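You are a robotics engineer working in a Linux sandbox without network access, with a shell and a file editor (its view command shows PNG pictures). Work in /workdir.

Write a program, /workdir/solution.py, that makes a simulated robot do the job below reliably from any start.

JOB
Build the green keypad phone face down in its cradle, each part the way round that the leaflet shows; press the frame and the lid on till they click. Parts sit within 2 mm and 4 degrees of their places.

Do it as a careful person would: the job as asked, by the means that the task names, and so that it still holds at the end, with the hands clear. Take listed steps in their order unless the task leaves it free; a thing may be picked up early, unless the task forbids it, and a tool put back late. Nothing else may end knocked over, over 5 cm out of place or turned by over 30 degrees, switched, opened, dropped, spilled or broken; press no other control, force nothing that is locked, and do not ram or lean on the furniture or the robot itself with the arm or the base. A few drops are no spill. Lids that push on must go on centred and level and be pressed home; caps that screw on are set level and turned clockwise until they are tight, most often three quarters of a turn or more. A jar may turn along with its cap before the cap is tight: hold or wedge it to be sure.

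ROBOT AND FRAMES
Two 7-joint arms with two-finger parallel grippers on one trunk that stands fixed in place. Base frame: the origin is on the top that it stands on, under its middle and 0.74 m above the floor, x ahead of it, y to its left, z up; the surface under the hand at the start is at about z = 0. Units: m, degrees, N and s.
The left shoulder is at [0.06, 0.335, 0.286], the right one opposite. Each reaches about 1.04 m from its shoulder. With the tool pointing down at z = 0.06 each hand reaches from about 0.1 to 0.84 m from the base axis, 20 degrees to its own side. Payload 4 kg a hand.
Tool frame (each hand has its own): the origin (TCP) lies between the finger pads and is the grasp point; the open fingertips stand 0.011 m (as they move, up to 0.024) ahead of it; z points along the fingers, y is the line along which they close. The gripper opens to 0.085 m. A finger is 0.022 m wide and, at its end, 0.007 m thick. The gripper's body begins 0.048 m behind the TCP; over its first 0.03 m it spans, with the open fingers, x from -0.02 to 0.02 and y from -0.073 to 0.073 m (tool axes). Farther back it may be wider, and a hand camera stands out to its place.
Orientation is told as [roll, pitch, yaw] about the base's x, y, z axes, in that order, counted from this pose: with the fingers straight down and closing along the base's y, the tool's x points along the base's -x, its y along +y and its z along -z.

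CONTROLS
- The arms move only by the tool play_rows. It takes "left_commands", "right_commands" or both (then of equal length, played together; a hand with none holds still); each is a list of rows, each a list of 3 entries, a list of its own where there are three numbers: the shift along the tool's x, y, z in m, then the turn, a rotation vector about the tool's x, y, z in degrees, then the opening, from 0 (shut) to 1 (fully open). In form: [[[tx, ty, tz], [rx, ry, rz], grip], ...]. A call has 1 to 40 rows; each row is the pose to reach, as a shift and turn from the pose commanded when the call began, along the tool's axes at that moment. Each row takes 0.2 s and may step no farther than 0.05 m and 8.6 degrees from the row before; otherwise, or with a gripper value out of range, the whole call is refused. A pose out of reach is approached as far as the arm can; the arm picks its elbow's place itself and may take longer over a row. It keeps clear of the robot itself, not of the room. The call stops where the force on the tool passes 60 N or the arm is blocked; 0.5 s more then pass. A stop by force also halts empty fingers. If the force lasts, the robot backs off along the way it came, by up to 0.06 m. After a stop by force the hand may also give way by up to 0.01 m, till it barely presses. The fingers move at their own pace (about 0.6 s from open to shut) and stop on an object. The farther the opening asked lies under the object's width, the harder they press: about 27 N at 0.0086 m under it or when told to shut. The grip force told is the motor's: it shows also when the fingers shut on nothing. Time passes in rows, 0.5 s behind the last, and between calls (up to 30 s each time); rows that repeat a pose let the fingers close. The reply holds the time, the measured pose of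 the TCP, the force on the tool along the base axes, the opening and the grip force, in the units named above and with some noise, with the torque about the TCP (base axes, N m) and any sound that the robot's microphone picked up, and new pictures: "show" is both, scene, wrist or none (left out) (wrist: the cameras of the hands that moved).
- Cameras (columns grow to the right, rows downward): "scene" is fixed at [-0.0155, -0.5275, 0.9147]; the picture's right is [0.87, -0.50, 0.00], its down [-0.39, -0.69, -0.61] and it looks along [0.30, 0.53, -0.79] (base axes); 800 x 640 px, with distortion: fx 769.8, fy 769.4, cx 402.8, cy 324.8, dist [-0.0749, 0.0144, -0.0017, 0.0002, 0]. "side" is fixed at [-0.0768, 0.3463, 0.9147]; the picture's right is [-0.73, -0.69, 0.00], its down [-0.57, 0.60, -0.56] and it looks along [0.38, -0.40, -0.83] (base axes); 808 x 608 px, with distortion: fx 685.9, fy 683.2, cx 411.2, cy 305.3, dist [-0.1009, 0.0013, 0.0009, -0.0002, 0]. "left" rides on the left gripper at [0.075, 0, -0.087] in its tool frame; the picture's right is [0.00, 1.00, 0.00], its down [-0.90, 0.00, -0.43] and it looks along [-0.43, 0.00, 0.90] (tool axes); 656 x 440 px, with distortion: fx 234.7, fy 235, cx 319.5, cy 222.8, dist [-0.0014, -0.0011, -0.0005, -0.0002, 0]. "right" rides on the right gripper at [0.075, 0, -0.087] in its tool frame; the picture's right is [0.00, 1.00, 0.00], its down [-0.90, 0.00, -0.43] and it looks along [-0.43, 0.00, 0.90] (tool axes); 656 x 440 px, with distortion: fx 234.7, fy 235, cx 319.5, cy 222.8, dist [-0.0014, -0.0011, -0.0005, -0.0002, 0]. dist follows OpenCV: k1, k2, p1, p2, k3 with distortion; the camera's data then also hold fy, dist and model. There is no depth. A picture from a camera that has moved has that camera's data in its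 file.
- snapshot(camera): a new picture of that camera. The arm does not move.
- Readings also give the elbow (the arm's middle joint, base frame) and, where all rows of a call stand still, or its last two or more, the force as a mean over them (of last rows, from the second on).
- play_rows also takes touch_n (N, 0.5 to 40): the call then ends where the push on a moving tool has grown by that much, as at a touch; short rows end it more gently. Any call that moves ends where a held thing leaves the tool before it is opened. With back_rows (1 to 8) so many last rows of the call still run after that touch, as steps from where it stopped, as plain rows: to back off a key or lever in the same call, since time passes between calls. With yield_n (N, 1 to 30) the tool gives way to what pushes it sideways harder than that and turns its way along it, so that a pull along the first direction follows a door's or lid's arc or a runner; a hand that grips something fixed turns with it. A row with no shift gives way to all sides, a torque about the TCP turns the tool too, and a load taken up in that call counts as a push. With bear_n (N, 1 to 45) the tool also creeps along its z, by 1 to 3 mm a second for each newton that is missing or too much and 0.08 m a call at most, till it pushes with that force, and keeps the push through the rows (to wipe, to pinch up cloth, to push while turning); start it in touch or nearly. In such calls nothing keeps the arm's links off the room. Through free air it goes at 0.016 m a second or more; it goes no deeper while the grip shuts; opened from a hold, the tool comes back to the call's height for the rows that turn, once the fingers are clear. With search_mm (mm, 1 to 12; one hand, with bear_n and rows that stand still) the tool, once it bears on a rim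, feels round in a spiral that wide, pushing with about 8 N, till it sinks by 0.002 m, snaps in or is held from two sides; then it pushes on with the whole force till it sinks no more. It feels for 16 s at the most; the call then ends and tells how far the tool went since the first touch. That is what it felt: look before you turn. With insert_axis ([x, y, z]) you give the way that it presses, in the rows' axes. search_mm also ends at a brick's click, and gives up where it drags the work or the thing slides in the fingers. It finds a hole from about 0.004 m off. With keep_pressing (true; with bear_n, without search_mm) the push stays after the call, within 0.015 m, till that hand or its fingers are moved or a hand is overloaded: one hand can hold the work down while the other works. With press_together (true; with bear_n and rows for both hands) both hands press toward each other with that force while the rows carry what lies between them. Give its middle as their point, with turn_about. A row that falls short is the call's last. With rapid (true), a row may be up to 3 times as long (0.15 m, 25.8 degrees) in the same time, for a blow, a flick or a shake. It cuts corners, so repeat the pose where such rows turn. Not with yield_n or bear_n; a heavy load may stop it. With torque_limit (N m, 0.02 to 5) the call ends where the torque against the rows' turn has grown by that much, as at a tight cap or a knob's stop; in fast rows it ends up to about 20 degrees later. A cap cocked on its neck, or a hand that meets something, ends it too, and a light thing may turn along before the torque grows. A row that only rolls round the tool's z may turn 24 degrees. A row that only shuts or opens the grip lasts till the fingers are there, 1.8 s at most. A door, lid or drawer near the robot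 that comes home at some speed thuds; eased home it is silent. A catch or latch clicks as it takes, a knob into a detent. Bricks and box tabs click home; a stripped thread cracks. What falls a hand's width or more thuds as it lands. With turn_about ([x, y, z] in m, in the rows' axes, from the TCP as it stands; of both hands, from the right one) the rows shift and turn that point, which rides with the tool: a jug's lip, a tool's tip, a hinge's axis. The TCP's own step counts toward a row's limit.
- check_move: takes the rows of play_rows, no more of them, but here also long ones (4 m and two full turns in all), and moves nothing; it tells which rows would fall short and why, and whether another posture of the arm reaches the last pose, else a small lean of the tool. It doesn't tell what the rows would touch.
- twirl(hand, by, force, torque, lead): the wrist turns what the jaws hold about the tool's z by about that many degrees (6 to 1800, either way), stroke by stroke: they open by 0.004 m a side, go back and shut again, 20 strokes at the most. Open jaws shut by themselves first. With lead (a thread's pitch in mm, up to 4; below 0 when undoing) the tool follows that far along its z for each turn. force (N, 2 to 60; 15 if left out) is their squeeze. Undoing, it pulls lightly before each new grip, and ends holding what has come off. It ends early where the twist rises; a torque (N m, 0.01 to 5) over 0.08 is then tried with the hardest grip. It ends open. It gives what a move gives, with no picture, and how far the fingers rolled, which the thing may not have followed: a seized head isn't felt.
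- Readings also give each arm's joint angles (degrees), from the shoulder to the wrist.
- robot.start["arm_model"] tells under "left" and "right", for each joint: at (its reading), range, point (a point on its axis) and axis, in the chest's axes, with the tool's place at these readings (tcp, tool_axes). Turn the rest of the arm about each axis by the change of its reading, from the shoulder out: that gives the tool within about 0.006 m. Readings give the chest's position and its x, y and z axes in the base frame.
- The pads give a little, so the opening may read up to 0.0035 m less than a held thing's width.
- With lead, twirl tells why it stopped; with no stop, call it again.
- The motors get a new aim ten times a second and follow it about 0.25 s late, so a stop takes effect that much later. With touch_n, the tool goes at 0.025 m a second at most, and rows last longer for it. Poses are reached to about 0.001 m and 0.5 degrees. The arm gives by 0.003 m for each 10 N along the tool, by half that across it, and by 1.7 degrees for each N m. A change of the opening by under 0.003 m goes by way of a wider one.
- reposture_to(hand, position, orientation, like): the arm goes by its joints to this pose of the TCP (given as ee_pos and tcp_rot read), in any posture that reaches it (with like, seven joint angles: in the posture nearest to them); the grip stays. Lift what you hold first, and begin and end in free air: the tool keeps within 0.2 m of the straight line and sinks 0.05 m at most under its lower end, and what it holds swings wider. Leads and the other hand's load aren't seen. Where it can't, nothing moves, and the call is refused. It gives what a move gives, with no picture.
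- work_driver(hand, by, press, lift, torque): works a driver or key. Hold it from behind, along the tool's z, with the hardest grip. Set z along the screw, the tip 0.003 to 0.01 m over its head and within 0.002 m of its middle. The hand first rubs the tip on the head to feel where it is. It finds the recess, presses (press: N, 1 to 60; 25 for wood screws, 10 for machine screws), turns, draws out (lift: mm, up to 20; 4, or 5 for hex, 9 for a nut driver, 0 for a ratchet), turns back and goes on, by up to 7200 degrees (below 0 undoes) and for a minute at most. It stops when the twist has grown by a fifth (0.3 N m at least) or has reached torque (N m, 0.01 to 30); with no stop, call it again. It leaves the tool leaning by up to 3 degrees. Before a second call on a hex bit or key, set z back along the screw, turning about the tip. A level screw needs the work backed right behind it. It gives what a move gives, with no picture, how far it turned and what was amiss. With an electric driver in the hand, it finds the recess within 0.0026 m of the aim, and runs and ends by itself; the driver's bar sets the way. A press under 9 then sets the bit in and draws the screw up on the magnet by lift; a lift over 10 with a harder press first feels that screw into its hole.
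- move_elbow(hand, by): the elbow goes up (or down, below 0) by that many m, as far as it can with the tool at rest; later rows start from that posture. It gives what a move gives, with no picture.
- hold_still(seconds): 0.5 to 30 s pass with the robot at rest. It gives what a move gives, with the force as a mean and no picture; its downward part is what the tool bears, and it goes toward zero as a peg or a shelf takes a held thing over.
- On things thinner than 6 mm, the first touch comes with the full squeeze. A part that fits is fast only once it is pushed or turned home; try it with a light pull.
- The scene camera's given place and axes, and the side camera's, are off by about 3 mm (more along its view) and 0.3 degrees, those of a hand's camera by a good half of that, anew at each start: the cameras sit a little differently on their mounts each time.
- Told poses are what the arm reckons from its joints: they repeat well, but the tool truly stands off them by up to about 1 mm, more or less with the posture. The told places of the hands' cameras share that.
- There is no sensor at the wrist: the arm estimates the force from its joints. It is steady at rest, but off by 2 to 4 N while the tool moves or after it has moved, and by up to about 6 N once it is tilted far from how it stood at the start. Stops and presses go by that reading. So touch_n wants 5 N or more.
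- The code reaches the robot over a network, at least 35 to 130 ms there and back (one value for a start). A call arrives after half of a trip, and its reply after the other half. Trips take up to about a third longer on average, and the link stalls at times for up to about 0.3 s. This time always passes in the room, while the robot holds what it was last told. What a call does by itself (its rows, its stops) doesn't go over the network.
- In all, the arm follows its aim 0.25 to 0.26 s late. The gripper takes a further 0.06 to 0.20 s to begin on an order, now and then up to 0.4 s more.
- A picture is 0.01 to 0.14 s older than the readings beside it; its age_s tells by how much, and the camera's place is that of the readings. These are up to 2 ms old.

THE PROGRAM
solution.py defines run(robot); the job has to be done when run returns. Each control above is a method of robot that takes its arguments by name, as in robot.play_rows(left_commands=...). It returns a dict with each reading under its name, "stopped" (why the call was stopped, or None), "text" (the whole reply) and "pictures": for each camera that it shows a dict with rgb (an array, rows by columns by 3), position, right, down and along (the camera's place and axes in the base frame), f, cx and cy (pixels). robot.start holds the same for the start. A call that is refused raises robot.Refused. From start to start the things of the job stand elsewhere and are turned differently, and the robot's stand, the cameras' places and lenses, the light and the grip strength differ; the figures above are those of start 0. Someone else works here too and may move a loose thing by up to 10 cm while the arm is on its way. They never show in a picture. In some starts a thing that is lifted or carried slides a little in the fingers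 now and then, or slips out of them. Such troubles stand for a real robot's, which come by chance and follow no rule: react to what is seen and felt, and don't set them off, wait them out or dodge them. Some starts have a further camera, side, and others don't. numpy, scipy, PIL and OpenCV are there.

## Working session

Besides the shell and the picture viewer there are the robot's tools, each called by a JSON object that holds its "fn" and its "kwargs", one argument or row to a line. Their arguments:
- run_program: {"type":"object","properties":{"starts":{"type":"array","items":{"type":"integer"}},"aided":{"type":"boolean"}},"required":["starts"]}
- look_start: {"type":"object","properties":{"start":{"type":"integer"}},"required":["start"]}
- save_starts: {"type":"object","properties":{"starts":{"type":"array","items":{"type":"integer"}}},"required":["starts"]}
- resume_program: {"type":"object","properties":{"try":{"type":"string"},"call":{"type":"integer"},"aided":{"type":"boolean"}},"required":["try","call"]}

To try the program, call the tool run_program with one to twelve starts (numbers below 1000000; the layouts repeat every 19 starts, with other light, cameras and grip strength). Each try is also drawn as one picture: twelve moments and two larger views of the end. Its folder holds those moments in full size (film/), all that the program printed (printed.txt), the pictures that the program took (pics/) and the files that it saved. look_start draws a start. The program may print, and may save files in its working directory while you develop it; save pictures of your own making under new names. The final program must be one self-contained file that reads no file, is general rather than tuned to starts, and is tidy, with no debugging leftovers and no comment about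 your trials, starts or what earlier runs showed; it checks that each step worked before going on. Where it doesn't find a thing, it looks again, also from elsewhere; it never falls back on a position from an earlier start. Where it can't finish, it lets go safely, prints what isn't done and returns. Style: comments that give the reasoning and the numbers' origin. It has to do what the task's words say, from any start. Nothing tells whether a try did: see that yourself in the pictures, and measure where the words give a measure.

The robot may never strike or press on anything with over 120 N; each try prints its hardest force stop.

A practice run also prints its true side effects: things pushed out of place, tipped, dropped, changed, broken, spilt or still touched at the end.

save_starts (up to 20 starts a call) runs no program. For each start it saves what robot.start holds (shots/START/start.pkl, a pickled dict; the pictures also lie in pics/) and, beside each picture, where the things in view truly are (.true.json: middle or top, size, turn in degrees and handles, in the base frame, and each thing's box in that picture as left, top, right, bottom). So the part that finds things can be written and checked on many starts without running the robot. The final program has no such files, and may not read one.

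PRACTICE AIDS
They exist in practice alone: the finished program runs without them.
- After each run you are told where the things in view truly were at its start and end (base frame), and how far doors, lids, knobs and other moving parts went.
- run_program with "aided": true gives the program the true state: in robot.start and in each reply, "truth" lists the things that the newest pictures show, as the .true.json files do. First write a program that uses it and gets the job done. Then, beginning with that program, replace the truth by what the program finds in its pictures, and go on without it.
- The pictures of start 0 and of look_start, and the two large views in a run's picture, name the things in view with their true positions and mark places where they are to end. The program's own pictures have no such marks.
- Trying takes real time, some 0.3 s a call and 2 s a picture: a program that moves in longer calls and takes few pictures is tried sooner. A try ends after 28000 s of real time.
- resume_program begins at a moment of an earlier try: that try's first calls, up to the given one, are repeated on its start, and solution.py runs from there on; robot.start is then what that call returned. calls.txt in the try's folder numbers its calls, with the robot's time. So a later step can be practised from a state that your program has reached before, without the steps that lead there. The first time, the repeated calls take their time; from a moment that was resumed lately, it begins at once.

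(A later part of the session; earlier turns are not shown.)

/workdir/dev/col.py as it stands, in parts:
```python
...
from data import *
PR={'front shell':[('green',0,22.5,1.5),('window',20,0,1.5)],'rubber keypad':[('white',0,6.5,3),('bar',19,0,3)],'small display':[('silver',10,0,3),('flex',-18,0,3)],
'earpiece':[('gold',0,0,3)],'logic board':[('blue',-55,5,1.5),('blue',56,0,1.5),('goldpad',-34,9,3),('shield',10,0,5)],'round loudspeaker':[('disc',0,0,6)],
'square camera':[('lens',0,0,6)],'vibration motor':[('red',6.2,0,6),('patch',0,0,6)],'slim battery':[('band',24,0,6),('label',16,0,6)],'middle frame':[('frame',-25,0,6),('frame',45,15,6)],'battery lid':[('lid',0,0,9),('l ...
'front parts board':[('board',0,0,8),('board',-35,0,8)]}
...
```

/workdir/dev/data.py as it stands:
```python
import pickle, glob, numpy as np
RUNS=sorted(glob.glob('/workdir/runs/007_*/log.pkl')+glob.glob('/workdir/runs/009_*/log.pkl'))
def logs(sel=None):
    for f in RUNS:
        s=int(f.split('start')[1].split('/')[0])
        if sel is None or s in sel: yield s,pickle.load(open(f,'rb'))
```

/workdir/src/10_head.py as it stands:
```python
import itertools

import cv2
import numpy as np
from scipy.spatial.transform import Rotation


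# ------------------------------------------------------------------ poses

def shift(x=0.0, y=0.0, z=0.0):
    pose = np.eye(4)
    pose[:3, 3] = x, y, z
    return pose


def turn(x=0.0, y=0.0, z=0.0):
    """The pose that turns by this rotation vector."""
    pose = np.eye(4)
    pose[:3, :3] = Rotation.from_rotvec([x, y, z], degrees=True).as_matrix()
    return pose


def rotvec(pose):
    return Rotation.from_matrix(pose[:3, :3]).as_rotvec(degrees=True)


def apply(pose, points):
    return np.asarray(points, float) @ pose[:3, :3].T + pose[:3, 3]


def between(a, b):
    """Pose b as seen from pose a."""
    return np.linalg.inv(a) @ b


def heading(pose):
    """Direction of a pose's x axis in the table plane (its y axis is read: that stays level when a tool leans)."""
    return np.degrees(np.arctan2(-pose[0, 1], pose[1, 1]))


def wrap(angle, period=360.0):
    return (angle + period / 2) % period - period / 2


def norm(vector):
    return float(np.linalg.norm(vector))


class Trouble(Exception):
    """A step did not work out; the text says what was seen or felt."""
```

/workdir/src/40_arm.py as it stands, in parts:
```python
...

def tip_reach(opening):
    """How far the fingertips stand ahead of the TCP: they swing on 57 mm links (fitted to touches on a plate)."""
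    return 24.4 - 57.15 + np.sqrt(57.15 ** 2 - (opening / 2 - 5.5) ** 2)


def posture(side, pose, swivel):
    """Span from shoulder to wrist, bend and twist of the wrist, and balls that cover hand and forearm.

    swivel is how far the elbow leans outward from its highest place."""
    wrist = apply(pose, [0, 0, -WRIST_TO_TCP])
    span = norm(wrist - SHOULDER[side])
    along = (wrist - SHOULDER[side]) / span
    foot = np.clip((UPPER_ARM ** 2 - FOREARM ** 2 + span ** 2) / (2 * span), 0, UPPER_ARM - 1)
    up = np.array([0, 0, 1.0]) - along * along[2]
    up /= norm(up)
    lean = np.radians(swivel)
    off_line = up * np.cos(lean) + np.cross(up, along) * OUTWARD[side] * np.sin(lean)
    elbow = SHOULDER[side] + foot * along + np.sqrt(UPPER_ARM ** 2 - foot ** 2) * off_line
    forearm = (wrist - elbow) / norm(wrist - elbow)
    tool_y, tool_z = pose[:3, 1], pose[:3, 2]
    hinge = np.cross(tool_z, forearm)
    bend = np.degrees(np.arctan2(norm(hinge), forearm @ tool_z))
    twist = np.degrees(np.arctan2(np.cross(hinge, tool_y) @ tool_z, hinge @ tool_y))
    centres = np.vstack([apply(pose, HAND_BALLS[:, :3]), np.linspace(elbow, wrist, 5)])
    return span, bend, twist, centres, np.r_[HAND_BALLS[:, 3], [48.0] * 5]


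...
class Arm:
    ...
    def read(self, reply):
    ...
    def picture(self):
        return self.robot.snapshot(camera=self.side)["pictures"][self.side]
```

```bash
cd /workdir; cat > src/20_models.py <<'E'


# ------------------------------------------------------------------ what the things look like

# A paint is a box in the colour space of View: lightness, red over green, blue over yellow.
# The boxes hold what the hand cameras show of each surface in light and shade, once the mat is balanced.
PAINTS = {
    "black": ((3.0, 4.35), (-0.10, 0.08), (-0.05, 0.20)),
    "slate": ((3.9, 4.65), (-0.04, 0.04), (-0.02, 0.07)),
    "cream": ((4.9, 5.62), (0.00, 0.07), (-0.18, -0.07)),
    "white": ((4.8, 5.62), (-0.01, 0.06), (-0.07, 0.00)),
    "green": ((3.6, 5.00), (-0.80, -0.42), (-0.08, 0.03)),
    "blue": ((4.2, 5.00), (-0.48, -0.15), (0.28, 0.75)),
    "gold": ((4.5, 5.55), (0.10, 0.27), (-0.75, -0.35)),
    "orange": ((4.2, 5.20), (0.27, 0.58), (-1.30, -0.55)),
    "red": ((4.1, 5.00), (0.50, 1.10), (-0.60, -0.25)),
    "pale": ((4.8, 5.62), (-0.01, 0.25), (-0.15, 0.02)),   # a small bright patch into which red bleeds
    "mat": ((4.4, 5.30), (-0.27, -0.17), (0.01, 0.09)),
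}

# A face is a prism over an outline (anticlockwise), from one height to another; a print has no thickness.
Face = collections.namedtuple("Face", "outline low top paint")


def box(u0, u1, v0, v1, corner=0.0):
    corners = [(u1 - corner, v1 - corner), (u0 + corner, v1 - corner), (u0 + corner, v0 + corner),
               (u1 - corner, v0 + corner)]
    angles = np.radians(np.linspace(0, 90, 7 if corner else 1))
    return np.vstack([np.add(centre, corner * np.c_[np.cos(angles + k * np.pi / 2), np.sin(angles + k * np.pi / 2)])
                      for k, centre in enumerate(corners)])


def disc(u, v, radius):
    angles = np.linspace(0, 2 * np.pi, 48, endpoint=False)
    return np.c_[u + radius * np.cos(angles), v + radius * np.sin(angles)]


def along(outline, spacing):
    """Evenly spaced points on an outline with their outward normals."""
    sides = np.roll(outline, -1, axis=0) - outline
    lengths = np.linalg.norm(sides, axis=1)
    ends = np.cumsum(lengths)
    count = max(8, int(ends[-1] / spacing))
    runs = (np.arange(count) + 0.5) / count * ends[-1]
    index = np.searchsorted(ends, runs)
    direction = sides[index] / lengths[index, None]
    points = outline[index] + direction * (runs - ends[index] + lengths[index])[:, None]
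    return points, direction[:, ::-1] * (1, -1)


class Model:
    """A thing as its body and the faces on it, in its own frame: u toward the phone's top end, v across, z up
    from its underside. From these come probes (spots of known paint) and edge samples."""

    def __init__(self, name, faces, height=None):
        self.name, self.faces = name, faces
        self.body = faces[0]
        self.length, self.width = np.ptp(self.body.outline, axis=0)
        self.height = height or max(face.top for face in faces)
        self.small = self.length < 30
        self.sample_edges()
        self.place_probes()

    def uppermost(self, point, below):
        """The number of the last face before this one that covers the point, or -1."""
        covering = [index for index, face in enumerate(self.faces[:below])
                    if cv2.pointPolygonTest(face.outline.astype(np.float32), tuple(map(float, point)), False) > 0]
        return covering[-1] if covering else -1

    def sample_edges(self):
        rows, self.inside, self.outside = [], [], []
        for index, face in enumerate(self.faces):
            for point, normal in zip(*along(face.outline, 0.7 if self.small else 1.5)):
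                if self.uppermost(point - 0.5 * normal, len(self.faces)) == index:
                    under = self.uppermost(point + 0.7 * normal, index)
                    rows.append([*point, face.low, face.top, *normal, index])
                    self.inside.append(face.paint)
                    self.outside.append(self.faces[under].paint if under >= 0 else None)
        rows = np.array(rows)
        self.edge_low, self.edge_top = rows[:, [0, 1, 2]], rows[:, [0, 1, 3]]
        self.edge_normal = np.c_[rows[:, 4:6], np.zeros(len(rows))]
        self.edge_face = rows[:, 6].astype(int)

    def place_probes(self):
        """Each paint gets an equal say, and so does a ring round the body where its paint must not be."""
        spots = collections.defaultdict(list)
        for index, face in enumerate(self.faces):
            inset = min(2.0, np.ptp(face.outline, axis=0).min() / 3, 0.9 if self.small else 2.0)
            perimeter = cv2.arcLength(face.outline.astype(np.float32), True)
            points, normals = along(face.outline, perimeter / (28 if index == 0 else 10))
            for point in points - inset * normals:
                if face.paint and self.uppermost(point, len(self.faces)) == index:
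                    spots[face.paint, True].append(point)
        points, normals = along(self.body.outline, (self.length + self.width) / 10)
        spots[self.body.paint, False] = points + 2.5 * normals
        self.probes = []
        for (paint, wanted), points in spots.items():
            points = points[::1 + len(points) // 30]
            self.probes += [(point, paint, wanted, 1 / len(points) / len(spots)) for point in points]


def printed(outline, height, paint):
    return Face(outline, height, height, paint)


# All sizes were measured in close pictures from the hand cameras.
PHONE = box(-63, 63, -27, 27, 7)
CRADLE = Model("cradle", [
    Face(box(-81, 81, -41, 41, 7), -12, 0, "cream"),
    printed(np.array([[80, 0], [70.3, 10], [70.3, -10]], float), 0, "red")])
SHELL = Model("front shell", [
    Face(PHONE, 0, 4, "green"),
    printed(box(-1.5, 41.5, -17.5, 17.5, 1), 1.5, "black"),
    printed(box(-51.5, -10.5, -19.5, 19.5, 3), 1.5, None)], height=8.4)
EARPIECE = Model("earpiece", [
    Face(box(-4.5, 4.5, -9, 9, 2), 0, 3, "black"),
    printed(box(-3.25, 3.25, -5.75, 5.75, 2.5), 3, "gold")])
DISPLAY = Model("display", [
    Face(box(-25, 25, -20, 20), 0, 3, "white"),
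    printed(box(-25, -11, -12, 12), 3, "orange")])
KEYPAD = Model("keypad", [
    Face(box(-23, 23, -22, 22, 2.5), 0, 3, "white"),
    printed(box(17.2, 21.2, -15, 15), 3, "blue")]
    + [printed(disc(u, v, 1.7), 3, "black") for u in (-19, -11, -3, 5, 13) for v in (-13, 0, 13)])
LOGIC_BOARD = Model("logic board", [
    Face(np.array([(60.3, 17.4), (53.3, 17.4), (53.3, 24.3), (-53.3, 24.3), (-53.3, 17.4), (-60.3, 17.4),
                   (-60.3, -17.4), (-53.3, -17.4), (-53.3, -24.3), (53.3, -24.3), (53.3, -17.4), (60.3, -17.4)]),
         0, 1.5, "blue"),
    printed(box(-47, -21, 0.5, 17, 1), 3, "gold"),
    printed(box(-1.5, 22.5, -13, 13, 1), 4.5, "white")])
FRAME = Model("middle frame", [Face(PHONE, 0, 7, "slate")]
              + [printed(box(-1.2, 4.2, v - 1.4, v + 1.4), 7, "gold") for v in (-6, -10, -14)], height=12)
MOTOR = Model("vibration motor", [
    Face(box(-8, 8, -3.5, 3.5, 1), 0, 6, "red"),
    printed(box(-4.2, 4.2, -2.1, 2.1), 6, "pale")])
CAMERA = Model("square camera", [
    Face(box(-5.5, 5.5, -5.5, 5.5, 1), 0, 4, "orange"),
    Face(disc(0, 0, 4.2), 4, 6, "black")])
LOUDSPEAKER = Model("loudspeaker", [
    Face(disc(0, 0, 10), 0, 6, "white"),
    printed(disc(0, 0, 8), 6, "black")])
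BATTERY = Model("battery", [
    Face(box(-28, 28, -19, 19, 1.5), 0, 6, "cream"),
    printed(box(19, 28, -19, 19), 6, "red")])
LID = Model("lid", [Face(PHONE, 0, 9, "green"), printed(disc(51, 0, 6.5), 9, "black")]
            + [printed(box(u - 0.8, u + 0.8, -18, 18), 9, "slate") for u in range(-50, -15, 5)])
E
sed -i 's/^import itertools/import collections\nimport itertools/' src/10_head.py
cat > src/30_vision.py <<'E'


# ------------------------------------------------------------------ finding things in the hand cameras

MAT_COLOUR = np.array([92.0, 120.0, 112.0])   # the mat in neutral light; each camera is balanced to it


def tip_reach(opening):
    """How far the fingertips stand ahead of the TCP: they swing on 57 mm links (fitted to touches on a plate)."""
    return 24.4 - 57.15 + np.sqrt(57.15 ** 2 - (opening / 2 - 5.5) ** 2)


def colour_gain(pictures):
    """What to multiply a camera's colours by. The mat is the commonest greenish surface above the fingers."""
    pixels = np.vstack([picture["rgb"][:250].reshape(-1, 3) for picture in pictures]) + 4.0
    red, blue = np.log(pixels[:, 0] / pixels[:, 1]), np.log(pixels[:, 2] / pixels[:, 1])
    on_mat = (-0.5 < red) & (red < -0.12) & (-0.25 < blue) & (blue < 0.12) & (pixels[:, 1] > 45)
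    return MAT_COLOUR / (np.median(pixels[on_mat], axis=0) - 4) if on_mat.any() else np.ones(3)


def corners(xs, ys, zs):
    return np.array(list(itertools.product(xs, ys, zs)), float)


def sample(image, pixels):
    pixels = pixels.astype(np.float32)
    return cv2.remap(image, pixels[..., 0], pixels[..., 1], cv2.INTER_LINEAR, borderMode=cv2.BORDER_REPLICATE)


class View:
    """One picture of a hand camera with the pose of its hand."""

    def __init__(self, picture, tool, opening, mount, gain):
        self.picture, self.tool = picture, tool
        told = shift(*np.multiply(picture["position"], 1000))
        told[:3, :3] = Rotation.from_matrix(np.c_[picture["right"], picture["down"], picture["along"]]).as_matrix()
        self.camera = tool @ mount @ between(tool, told)
        self.image = cv2.GaussianBlur((picture["rgb"] * gain).astype(np.float32), (0, 0), 0.6)
        # In logarithms shade changes only the lightness; the 20 keeps the grain of dark pixels down.
        red, green, blue = np.moveaxis(np.log(self.image + 20), 2, 0)
        self.colour = (red + green + blue) / 3, red - green, blue - (red + green) / 2
        self.maps = {}
        self.hidden = np.zeros(red.shape, np.uint8)
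        self.hide_hand(opening)

    def project(self, points):
        x, y, depth = np.moveaxis(apply(np.linalg.inv(self.camera), points), -1, 0)
        x, y = x / np.maximum(depth, 1), y / np.maximum(depth, 1)
        k1, k2, p1, p2, k3 = self.picture.get("dist", np.zeros(5))
        r2 = np.minimum(x * x + y * y, 4)
        stretch = 1 + r2 * (k1 + r2 * (k2 + r2 * k3))
        column = (x * stretch + 2 * p1 * x * y + p2 * (r2 + 2 * x * x)) * self.picture["f"]
        row = (y * stretch + 2 * p2 * x * y + p1 * (r2 + 2 * y * y)) * self.picture.get("fy", self.picture["f"])
        return np.stack([column + self.picture["cx"], row + self.picture["cy"]], axis=-1)

    def hull(self, pose, points):
        """A mask of what a convex solid covers in the picture."""
        mask = np.zeros_like(self.hidden)
        pixels = np.clip(self.project(apply(pose, points)), -5000, 5000)
        return cv2.fillConvexPoly(mask, cv2.convexHull(np.round(pixels).astype(np.int32)), 1)

    def hide_hand(self, opening):
        half, tip = opening / 2, tip_reach(opening)
        solids = [corners((-36, 36), (-40, 40), (-70, -52))]
        for sign in (1, -1):
            pad = corners((-11.5, 11.5), (sign * half, sign * (half + 8)), (tip - 38, tip))
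            knuckle = corners((-15, 15), (sign * (half + 4), sign * (half + 24)), (tip - 52, tip - 30))
            root = corners((-20, 20), (sign * 6, sign * 66), (-62, -56))
            solids += [pad, np.vstack([knuckle, corners((-9, 9), (sign * (half + 10),), (tip - 8,))]),
                       np.vstack([knuckle, root])]
        for solid in solids:
            self.hidden |= self.hull(self.tool, solid)

    def without(self, *things):
        """The same view with these things (model, pose) counted as being in the way."""
        view = copy.copy(self)
        for model, pose in things:
            solid = [(*point, z) for point in model.body.outline for z in (0, model.height)]
            view.hidden = view.hidden | self.hull(pose, solid)
        return view

    def sees(self, pixels, margin=1):
        hidden = cv2.dilate(self.hidden, np.ones((2 * margin + 1,) * 2, np.uint8))
        hidden = cv2.copyMakeBorder(hidden[4:-4, 4:-4], 4, 4, 4, 4, cv2.BORDER_CONSTANT, value=1)
        return sample(hidden, pixels[None] if pixels.ndim == 2 else pixels).reshape(pixels.shape[:-1]) == 0

    def unlike(self, paint):
        """Per pixel: 0 where the colour is this paint's, rising to 1 where it is clearly another."""
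        if paint not in self.maps:
            distance = sum(((channel - np.clip(channel, *limits)) / slack) ** 2
                           for channel, limits, slack in zip(self.colour, PAINTS[paint], (0.2, 0.06, 0.06)))
            self.maps[paint] = (distance / (1 + distance)).astype(np.float32)
        return self.maps[paint]


def search(model, view, guess, reach, angles, step, allowed=None):
    """Slide and turn the model's probes in the plane of the guess; the best misfit (0 to 1) and its pose."""
    pad = int((np.hypot(model.length, model.width) / 2 + 4) / step) + 1
    count = int(reach / step)
    ticks = np.arange(-count - pad, count + pad + 1) * step
    us, vs = np.meshgrid(ticks, ticks, indexing="ij")
    points = apply(guess, np.stack([us, vs, np.full_like(us, model.body.top)], axis=-1))
    pixels = view.project(points)
    seen = view.sees(pixels)
    maps = {}
    for paint, wanted in {probe[1:3] for probe in model.probes}:
        unlike = sample(view.unlike(paint), pixels)
        maps[paint, wanted] = np.where(seen, unlike if wanted else 1 - unlike, np.float32(0.45))
    size = 2 * count + 1
    barred = np.zeros((size, size), np.float32)
    if allowed:
        barred += ~allowed(points[pad:-pad, pad:-pad])
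    best = np.inf, guess
    for angle in angles:
        rotation = turn(z=angle)
        total = barred.copy()
        for point, paint, wanted, weight in model.probes:
            i, j = np.round(rotation[:2, :2] @ point / step).astype(int) + pad
            total += np.float32(weight) * maps[paint, wanted][i:i + size, j:j + size]
        i, j = np.unravel_index(total.argmin(), total.shape)
        if total[i, j] < best[0]:
            best = float(total[i, j]), guess @ shift((i - count) * step, (j - count) * step) @ rotation
    return best


def match_edges(model, pose, view, reach):
    """Look across each visible edge sample for the picture's edge, up to reach pixels off.

    Returns the samples (model frame), their normals in the picture, the pixels found and a weight (0: none)."""
    eye = between(pose, view.camera)[:3, 3]
    facing = ((eye - model.edge_top) * model.edge_normal).sum(axis=1) > 0
    side_width = np.linalg.norm(view.project(apply(pose, model.edge_top)) - view.project(apply(pose, model.edge_low)),
                                axis=1)
    # Where a side wall shows, the outline runs along its foot.
    points = np.where(facing[:, None], model.edge_low, model.edge_top)
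    pixels = view.project(apply(pose, points))
    tangent = view.project(apply(pose, points + 0.1 * np.cross((0, 0, 1), model.edge_normal))) - pixels
    tangent /= np.linalg.norm(tangent, axis=1, keepdims=True) + 1e-9
    normal = tangent[:, ::-1] * (-1, 1)
    offsets = np.arange(-reach - 2, reach + 2.01, 0.5)
    line = pixels[:, None] + offsets[:, None] * normal[:, None]
    profile = sum(sample(view.image, line + side * tangent[:, None]) for side in (-0.8, 0, 0.8)) / 3
    slope = np.linalg.norm(profile[:, 2:] - profile[:, :-2], axis=2)[:, 2:-2]   # at offsets[3:-3]
    # Crossing outward, the inside paint has to end or the outside paint has to begin.
    change = np.zeros_like(slope)
    for paints, sign in ((model.inside, 1), (model.outside, -1)):
        for paint in set(paints) - {None}:
            rows = np.array([each == paint for each in paints])
            unlike = sample(view.unlike(paint), line[rows])
            change[rows] += sign * (unlike[:, 6:] - unlike[:, :-6])
    peaks = (slope[:, 1:-1] >= slope[:, :-2]) & (slope[:, 1:-1] > slope[:, 2:])
    merit = peaks * np.sqrt(slope[:, 1:-1]) * np.clip(change[:, 1:-1] + 0.15, 0, 0.8)
    merit *= np.exp(-0.5 * (offsets[4:-4] / reach) ** 2)
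    at, rows = merit.argmax(axis=1), np.arange(len(points))
    before, peak, after = (slope[rows, at + k] for k in range(3))
    offset = offsets[4 + at] + 0.25 * (before - after) / np.minimum(before - 2 * peak + after, -1e-6)
    weight = np.clip((peak - 3) / 12, 0, 1) * np.clip(change[rows, at + 1] * 2 + 0.3, 0, 1) * peaks[rows, at]
    seen = view.sees(pixels, 3)
    extra = dict(face=model.edge_face[seen], facing=facing[seen] * side_width[seen], index=rows[seen])
    return points[seen], normal[seen], (pixels + offset[:, None] * normal)[seen], weight[seen], extra


def nudged(pose, step):
    return pose @ shift(*step[:3]) @ turn(*step[3:])


def fit(model, views, pose, prior, spread):
    """Bring the model's edges onto the pictures' edges. The pose is also drawn toward the prior one, with this
    spread along and about its own axes. Returns the pose and the share of visible edge that was found there."""
    spread = np.array(spread, float)
    support = 0.0
    for reach, tolerance in ((4, 3.0), (3, 2.0), (2, 1.2), (2, 0.9)):
        matches = [(view, *match_edges(model, pose, view, reach)[:4]) for view in views]
        weight = np.concatenate([match[4] for match in matches])
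        if weight.sum() < 8:
            return pose, 0.0

        def misses(pose):
            return np.concatenate([((view.project(apply(pose, points)) - found) * normal).sum(axis=1)
                                   for view, points, normal, found, _ in matches])

        for _ in range(3):
            miss = misses(pose)
            slopes = np.array([(misses(nudged(pose, step)) - miss) / 0.01 for step in np.eye(6) * 0.01]).T
            trust = weight * np.clip(1 - (miss / tolerance) ** 2, 0, 1) ** 2
            # Neighbouring samples err alike: a picture counts as 20 measurements, each good to 0.25 pixels.
            trust *= 20 * len(views) / len(miss) / 0.25 ** 2
            drift = between(prior, pose)
            drift = np.r_[drift[:3, 3], rotvec(drift)]
            system = slopes.T @ (slopes * trust[:, None]) + np.diag(spread ** -2)
            pose = nudged(pose, np.linalg.solve(system, -slopes.T @ (trust * miss) - drift / spread ** 2))
        support = float(np.mean((abs(misses(pose)) < 0.8) & (weight > 0.1)))
    return pose, support
E
python3 - <<'E'
s=open('/workdir/src/40_arm.py').read()
a=s.index('def tip_reach'); b=s.index('def posture')
open('/workdir/src/40_arm.py','w').write(s[:a]+s[b:])
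E
sed -i 's/^import itertools/import copy\nimport itertools/' src/10_head.py
cat > dev/lib.py <<'E'
import sys,glob,pickle,time
sys.path.insert(0,'/workdir/dev')
src=''.join(open(f).read() for f in sorted(glob.glob('/workdir/src/*.py')))
open('/tmp/sol_all.py','w').write(src)
exec(compile(src,'/tmp/sol_all.py','exec'))
from data import logs
np.set_printoptions(precision=2,suppress=True,linewidth=200)
MODELS={'front shell':SHELL,'earpiece':EARPIECE,'small display':DISPLAY,'rubber keypad':KEYPAD,'logic board':LOGIC_BOARD,'middle frame':FRAME,'vibration motor':MOTOR,'square camera':CAMERA,'round loudspeaker':LOUDSPEAKER,'slim battery':BATTERY,'battery lid':LID}
def tpose(t): return shift(*(np.array(t['centre'])*1000-[0,0,t['size'][2]*500]))@turn(z=t['yaw']+90) if t['foot_top_z'][0]!=0.015 else shift(*np.array(t['centre'][:2])*1000,15)@turn(z=t['yaw']+90)
def d6(a,b): d=between(a,b); return np.r_[d[:3,3],rotvec(d)]
def mkviews(log,mounts=None):
    g={s:colour_gain([l['pic'] for l in log if l['side']==s and l['tag'].startswith('survey')]) for s in ('left','right')}
    for l in log: l['view']=View(l['pic'],l['pose'],l['w'],np.eye(4) if mounts is None else mounts[l['side']],g[l['side']])
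    return log
def save(fn,im): cv2.imwrite(fn,np.ascontiguousarray(im[:,:,::-1]))
def sheet(ims,fn,c=4):
    H=max(i.shape[0] for i in ims); W=max(i.shape[1] for i in ims)
    ims=[np.pad(i,((0,H-i.shape[0]),(0,W-i.shape[1]),(0,0))) for i in ims]
    while len(ims)%c: ims.append(np.zeros_like(ims[0]))
    save(fn,np.vstack([np.hstack(ims[i:i+c]) for i in range(0,len(ims),c)]))
def draw(view,things,size=400,label='',centre=None,half=None):
    m,p=things[0]; px=view.project(apply(p,np.vstack([m.edge_top,m.edge_low])))
    px=np.clip(px,0,[656,440])
    c=(px.min(0)+px.max(0))/2 if centre is None else np.array(centre); h=half or np.ptp(px,axis=0).max()/2+10; k=size/(2*h)
    M=np.array([[k,0,size/2-k*c[0]],[0,k,size/2-k*c[1]]])
    im=np.clip(255*(np.clip(view.image,0,255)/255)**0.75,0,255).astype(np.uint8)
    im=cv2.warpAffine(im,M,(size,size),flags=cv2.INTER_CUBIC)
    hid=cv2.warpAffine(view.hidden,M,(size,size),flags=cv2.INTER_NEAREST); im[cv2.morphologyEx(hid,cv2.MORPH_GRADIENT,np.ones((2,2),np.uint8))>0]=(255,0,255)
    for m,p in things:
        P,N,F,W,_=match_edges(m,p,view,2); q=view.project(apply(p,P))
        for a,f,w,n in zip(q,F,W,N):
            ok=w>0.1 and abs((a-f)@n)<0.8
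            cv2.circle(im,tuple(np.round((M[:,:2]@a+M[:,2])*16).astype(int)),14,(0,255,0) if ok else (255,0,0),-1,cv2.LINE_AA,4)
    cv2.putText(im,label,(3,14),0,0.45,(255,255,0),1,cv2.LINE_AA)
    return im
E
cat > dev/f1.py <<'E'
from lib import *
ims=[]
for s,log in logs([int(sys.argv[1])]):
    mkviews(log)
    for l in log:
        if l['tag'] in MODELS:
            m=MODELS[l['tag']]; T=tpose(l['truth'][l['tag']]); v=l['view']; t0=time.time()
            c,p=search(m,v,T,10,np.arange(-6,7,2),0.5 if m.small else 1.0)
            t1=time.time()
            p,sup=fit(m,[v],p,p,(5,5,0.5,0.2,0.2,5) if m.small else (5,5,5,3,3,5))
            print('%-16s'%m.name,l['side'],'cost %.2f sup %.2f'%(c,sup),d6(T,p),'%.2f %.2f'%(t1-t0,time.time()-t1))
            ims.append(draw(v,[(m,p)],450,m.name))
    ims.append(draw(log[0]['view'],[(m,p)],450,'',(328,220),330))
sheet(ims,'out/a.png')
E
python3 dev/f1.py 0
```

```text
front shell      left cost 0.16 sup 0.82 [ 2.5  -0.8   0.54 -0.12  0.45  0.23] 0.01 0.02
earpiece         left cost 0.25 sup 0.78 [ 0.97 -0.81 -0.6   0.   -0.03 -1.22] 0.01 0.01
logic board      left cost 0.03 sup 0.98 [ 1.01 -0.64 -0.19 -0.24 -0.96  0.15] 0.01 0.02
middle frame     left cost 0.05 sup 0.95 [ 1.84 -0.32 -1.07  0.02 -0.22 -0.59] 0.01 0.01
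vibration motor  left cost 0.13 sup 0.93 [ 0.4  -1.01 -0.05 -0.   -0.03 -0.75] 0.01 0.01
square camera    left cost 0.35 sup 0.82 [ 1.34 -1.26  0.08  0.    0.   -0.41] 0.01 0.01
loudspeaker      left cost 0.11 sup 0.90 [ 1.39 -1.46 -0.16 -0.01 -0.   -2.58] 0.01 0.01
battery          left cost 0.06 sup 0.89 [-0.87 -1.23 -1.58 -0.36  1.18 -0.64] 0.01 0.01
display          right cost 0.11 sup 0.94 [ 2.56  0.9   2.05 -0.82  1.61  0.43] 0.01 0.01
keypad           right cost 0.16 sup 0.98 [ 3.14  0.03  3.55  0.26 -0.14  0.31] 0.01 0.01
lid              right cost 0.30 sup 0.49 [ 2.84  0.12 -0.23  0.72 -1.58 -1.16] 0.01 0.02
```

View /workdir/out/a.png

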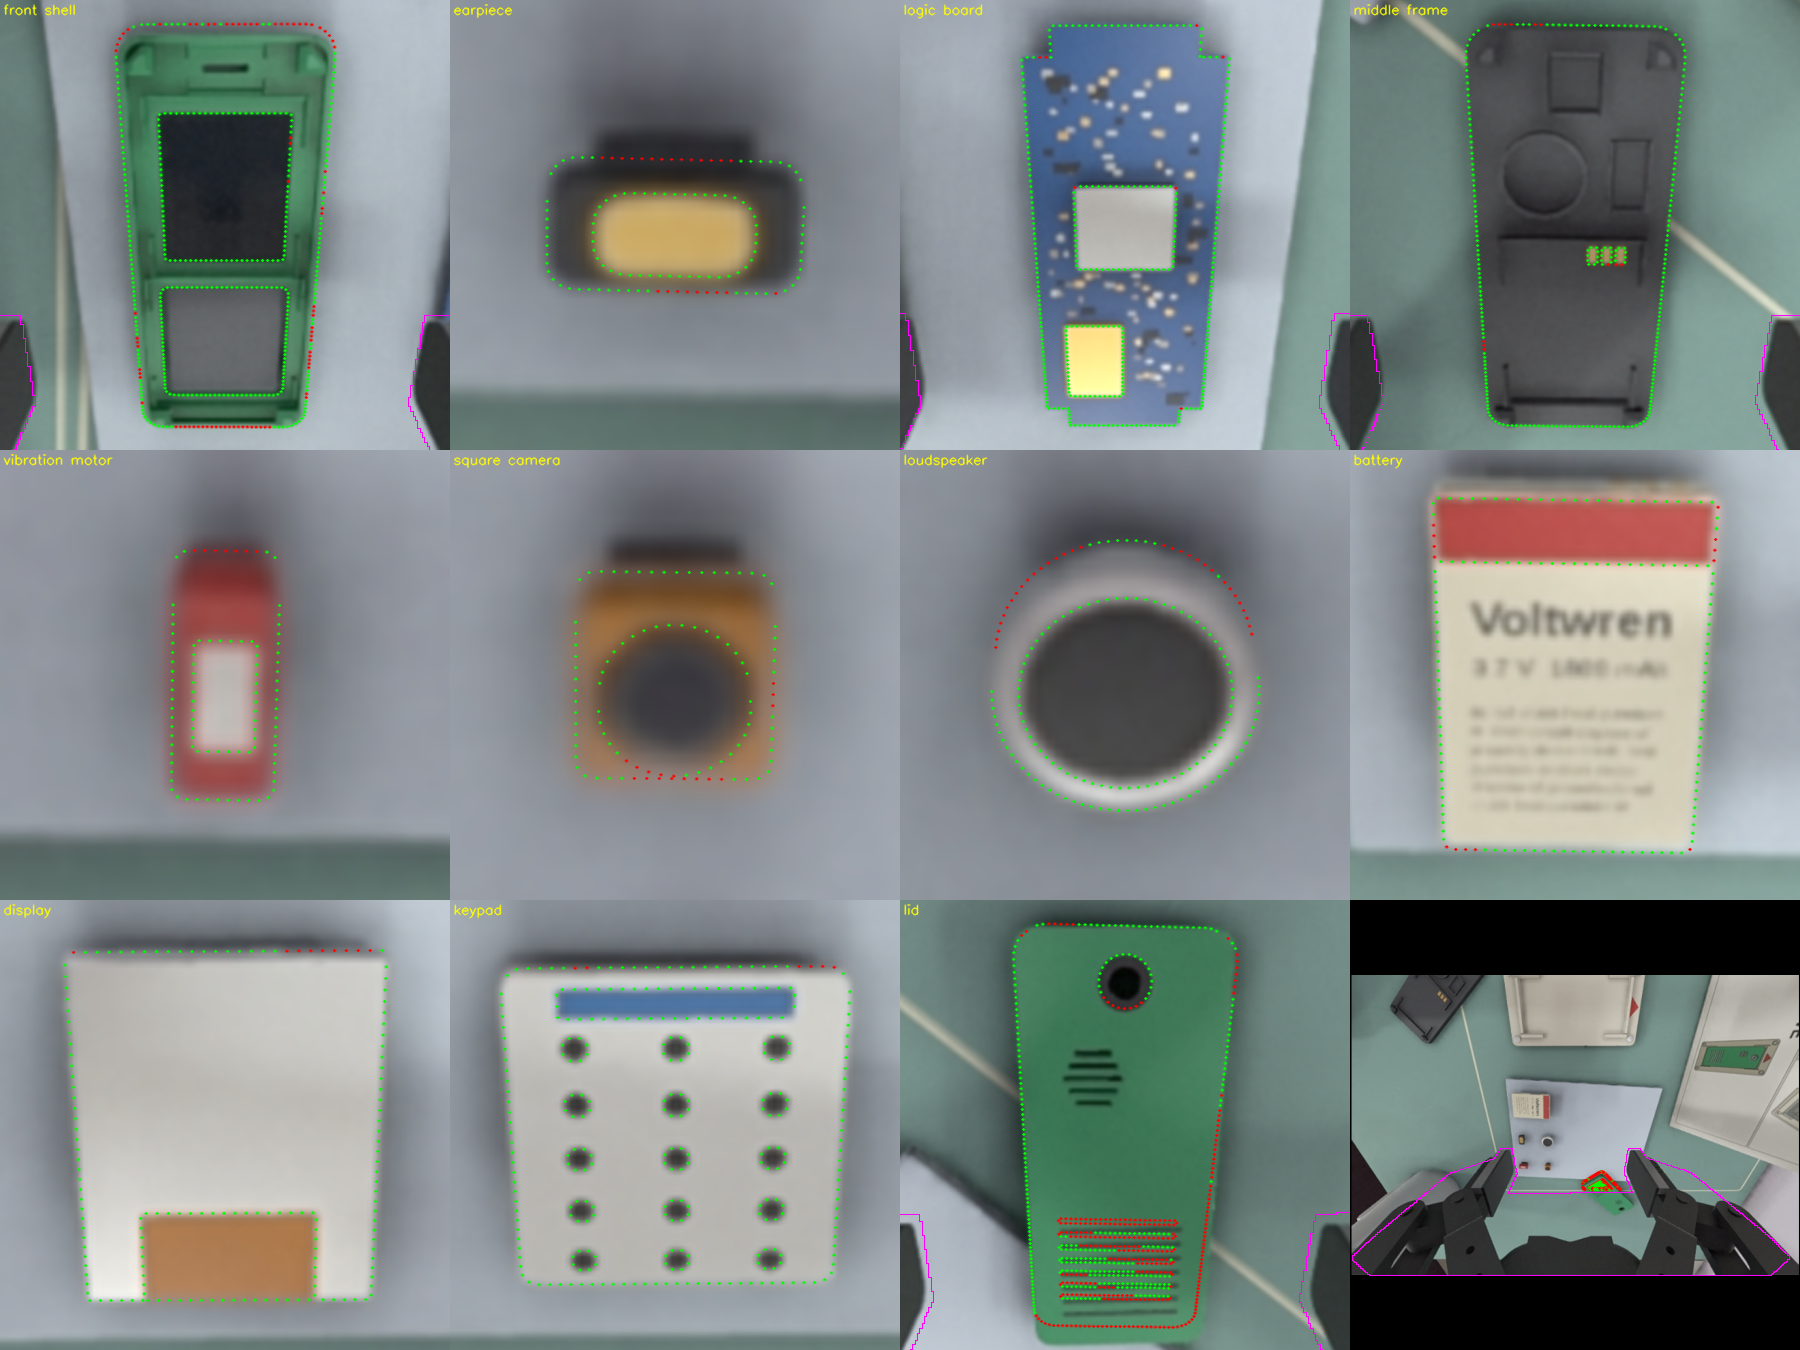

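```bash
cd /workdir; cat > dev/f2.py <<'E'
from lib import *
acc=[];
for s,log in logs():
    mkviews(log)
    for side in ('left','right'):
        v=[l['view'] for l in log if l['side']==side and l['w']>84]
        acc.append(np.median([x.image for x in v],0))
m=np.mean(acc,0)
v=log[0]['view']
def big(im): return cv2.resize(np.clip(255*(im/255)**0.55,0,255).astype(np.uint8)[245:345,175:465],None,fx=6,fy=6,interpolation=cv2.INTER_CUBIC)
ims=[big(m),big(acc[0]),big(acc[13])]
tip=tip_reach(85); print(tip)
for sg in (1,-1):
    for p in corners((-11,11),(sg*42.5,sg*49.5),(tip,tip-20)):
        q=(v.project(apply(v.tool,p))-[175,245]+0.5)*6
        cv2.circle(ims[0],tuple(q.round().astype(int)),3,(255,0,0),-1)
save('out/a.png',np.vstack(ims))
E
python3 dev/f2.py
```

```text
10.805969740094184
```

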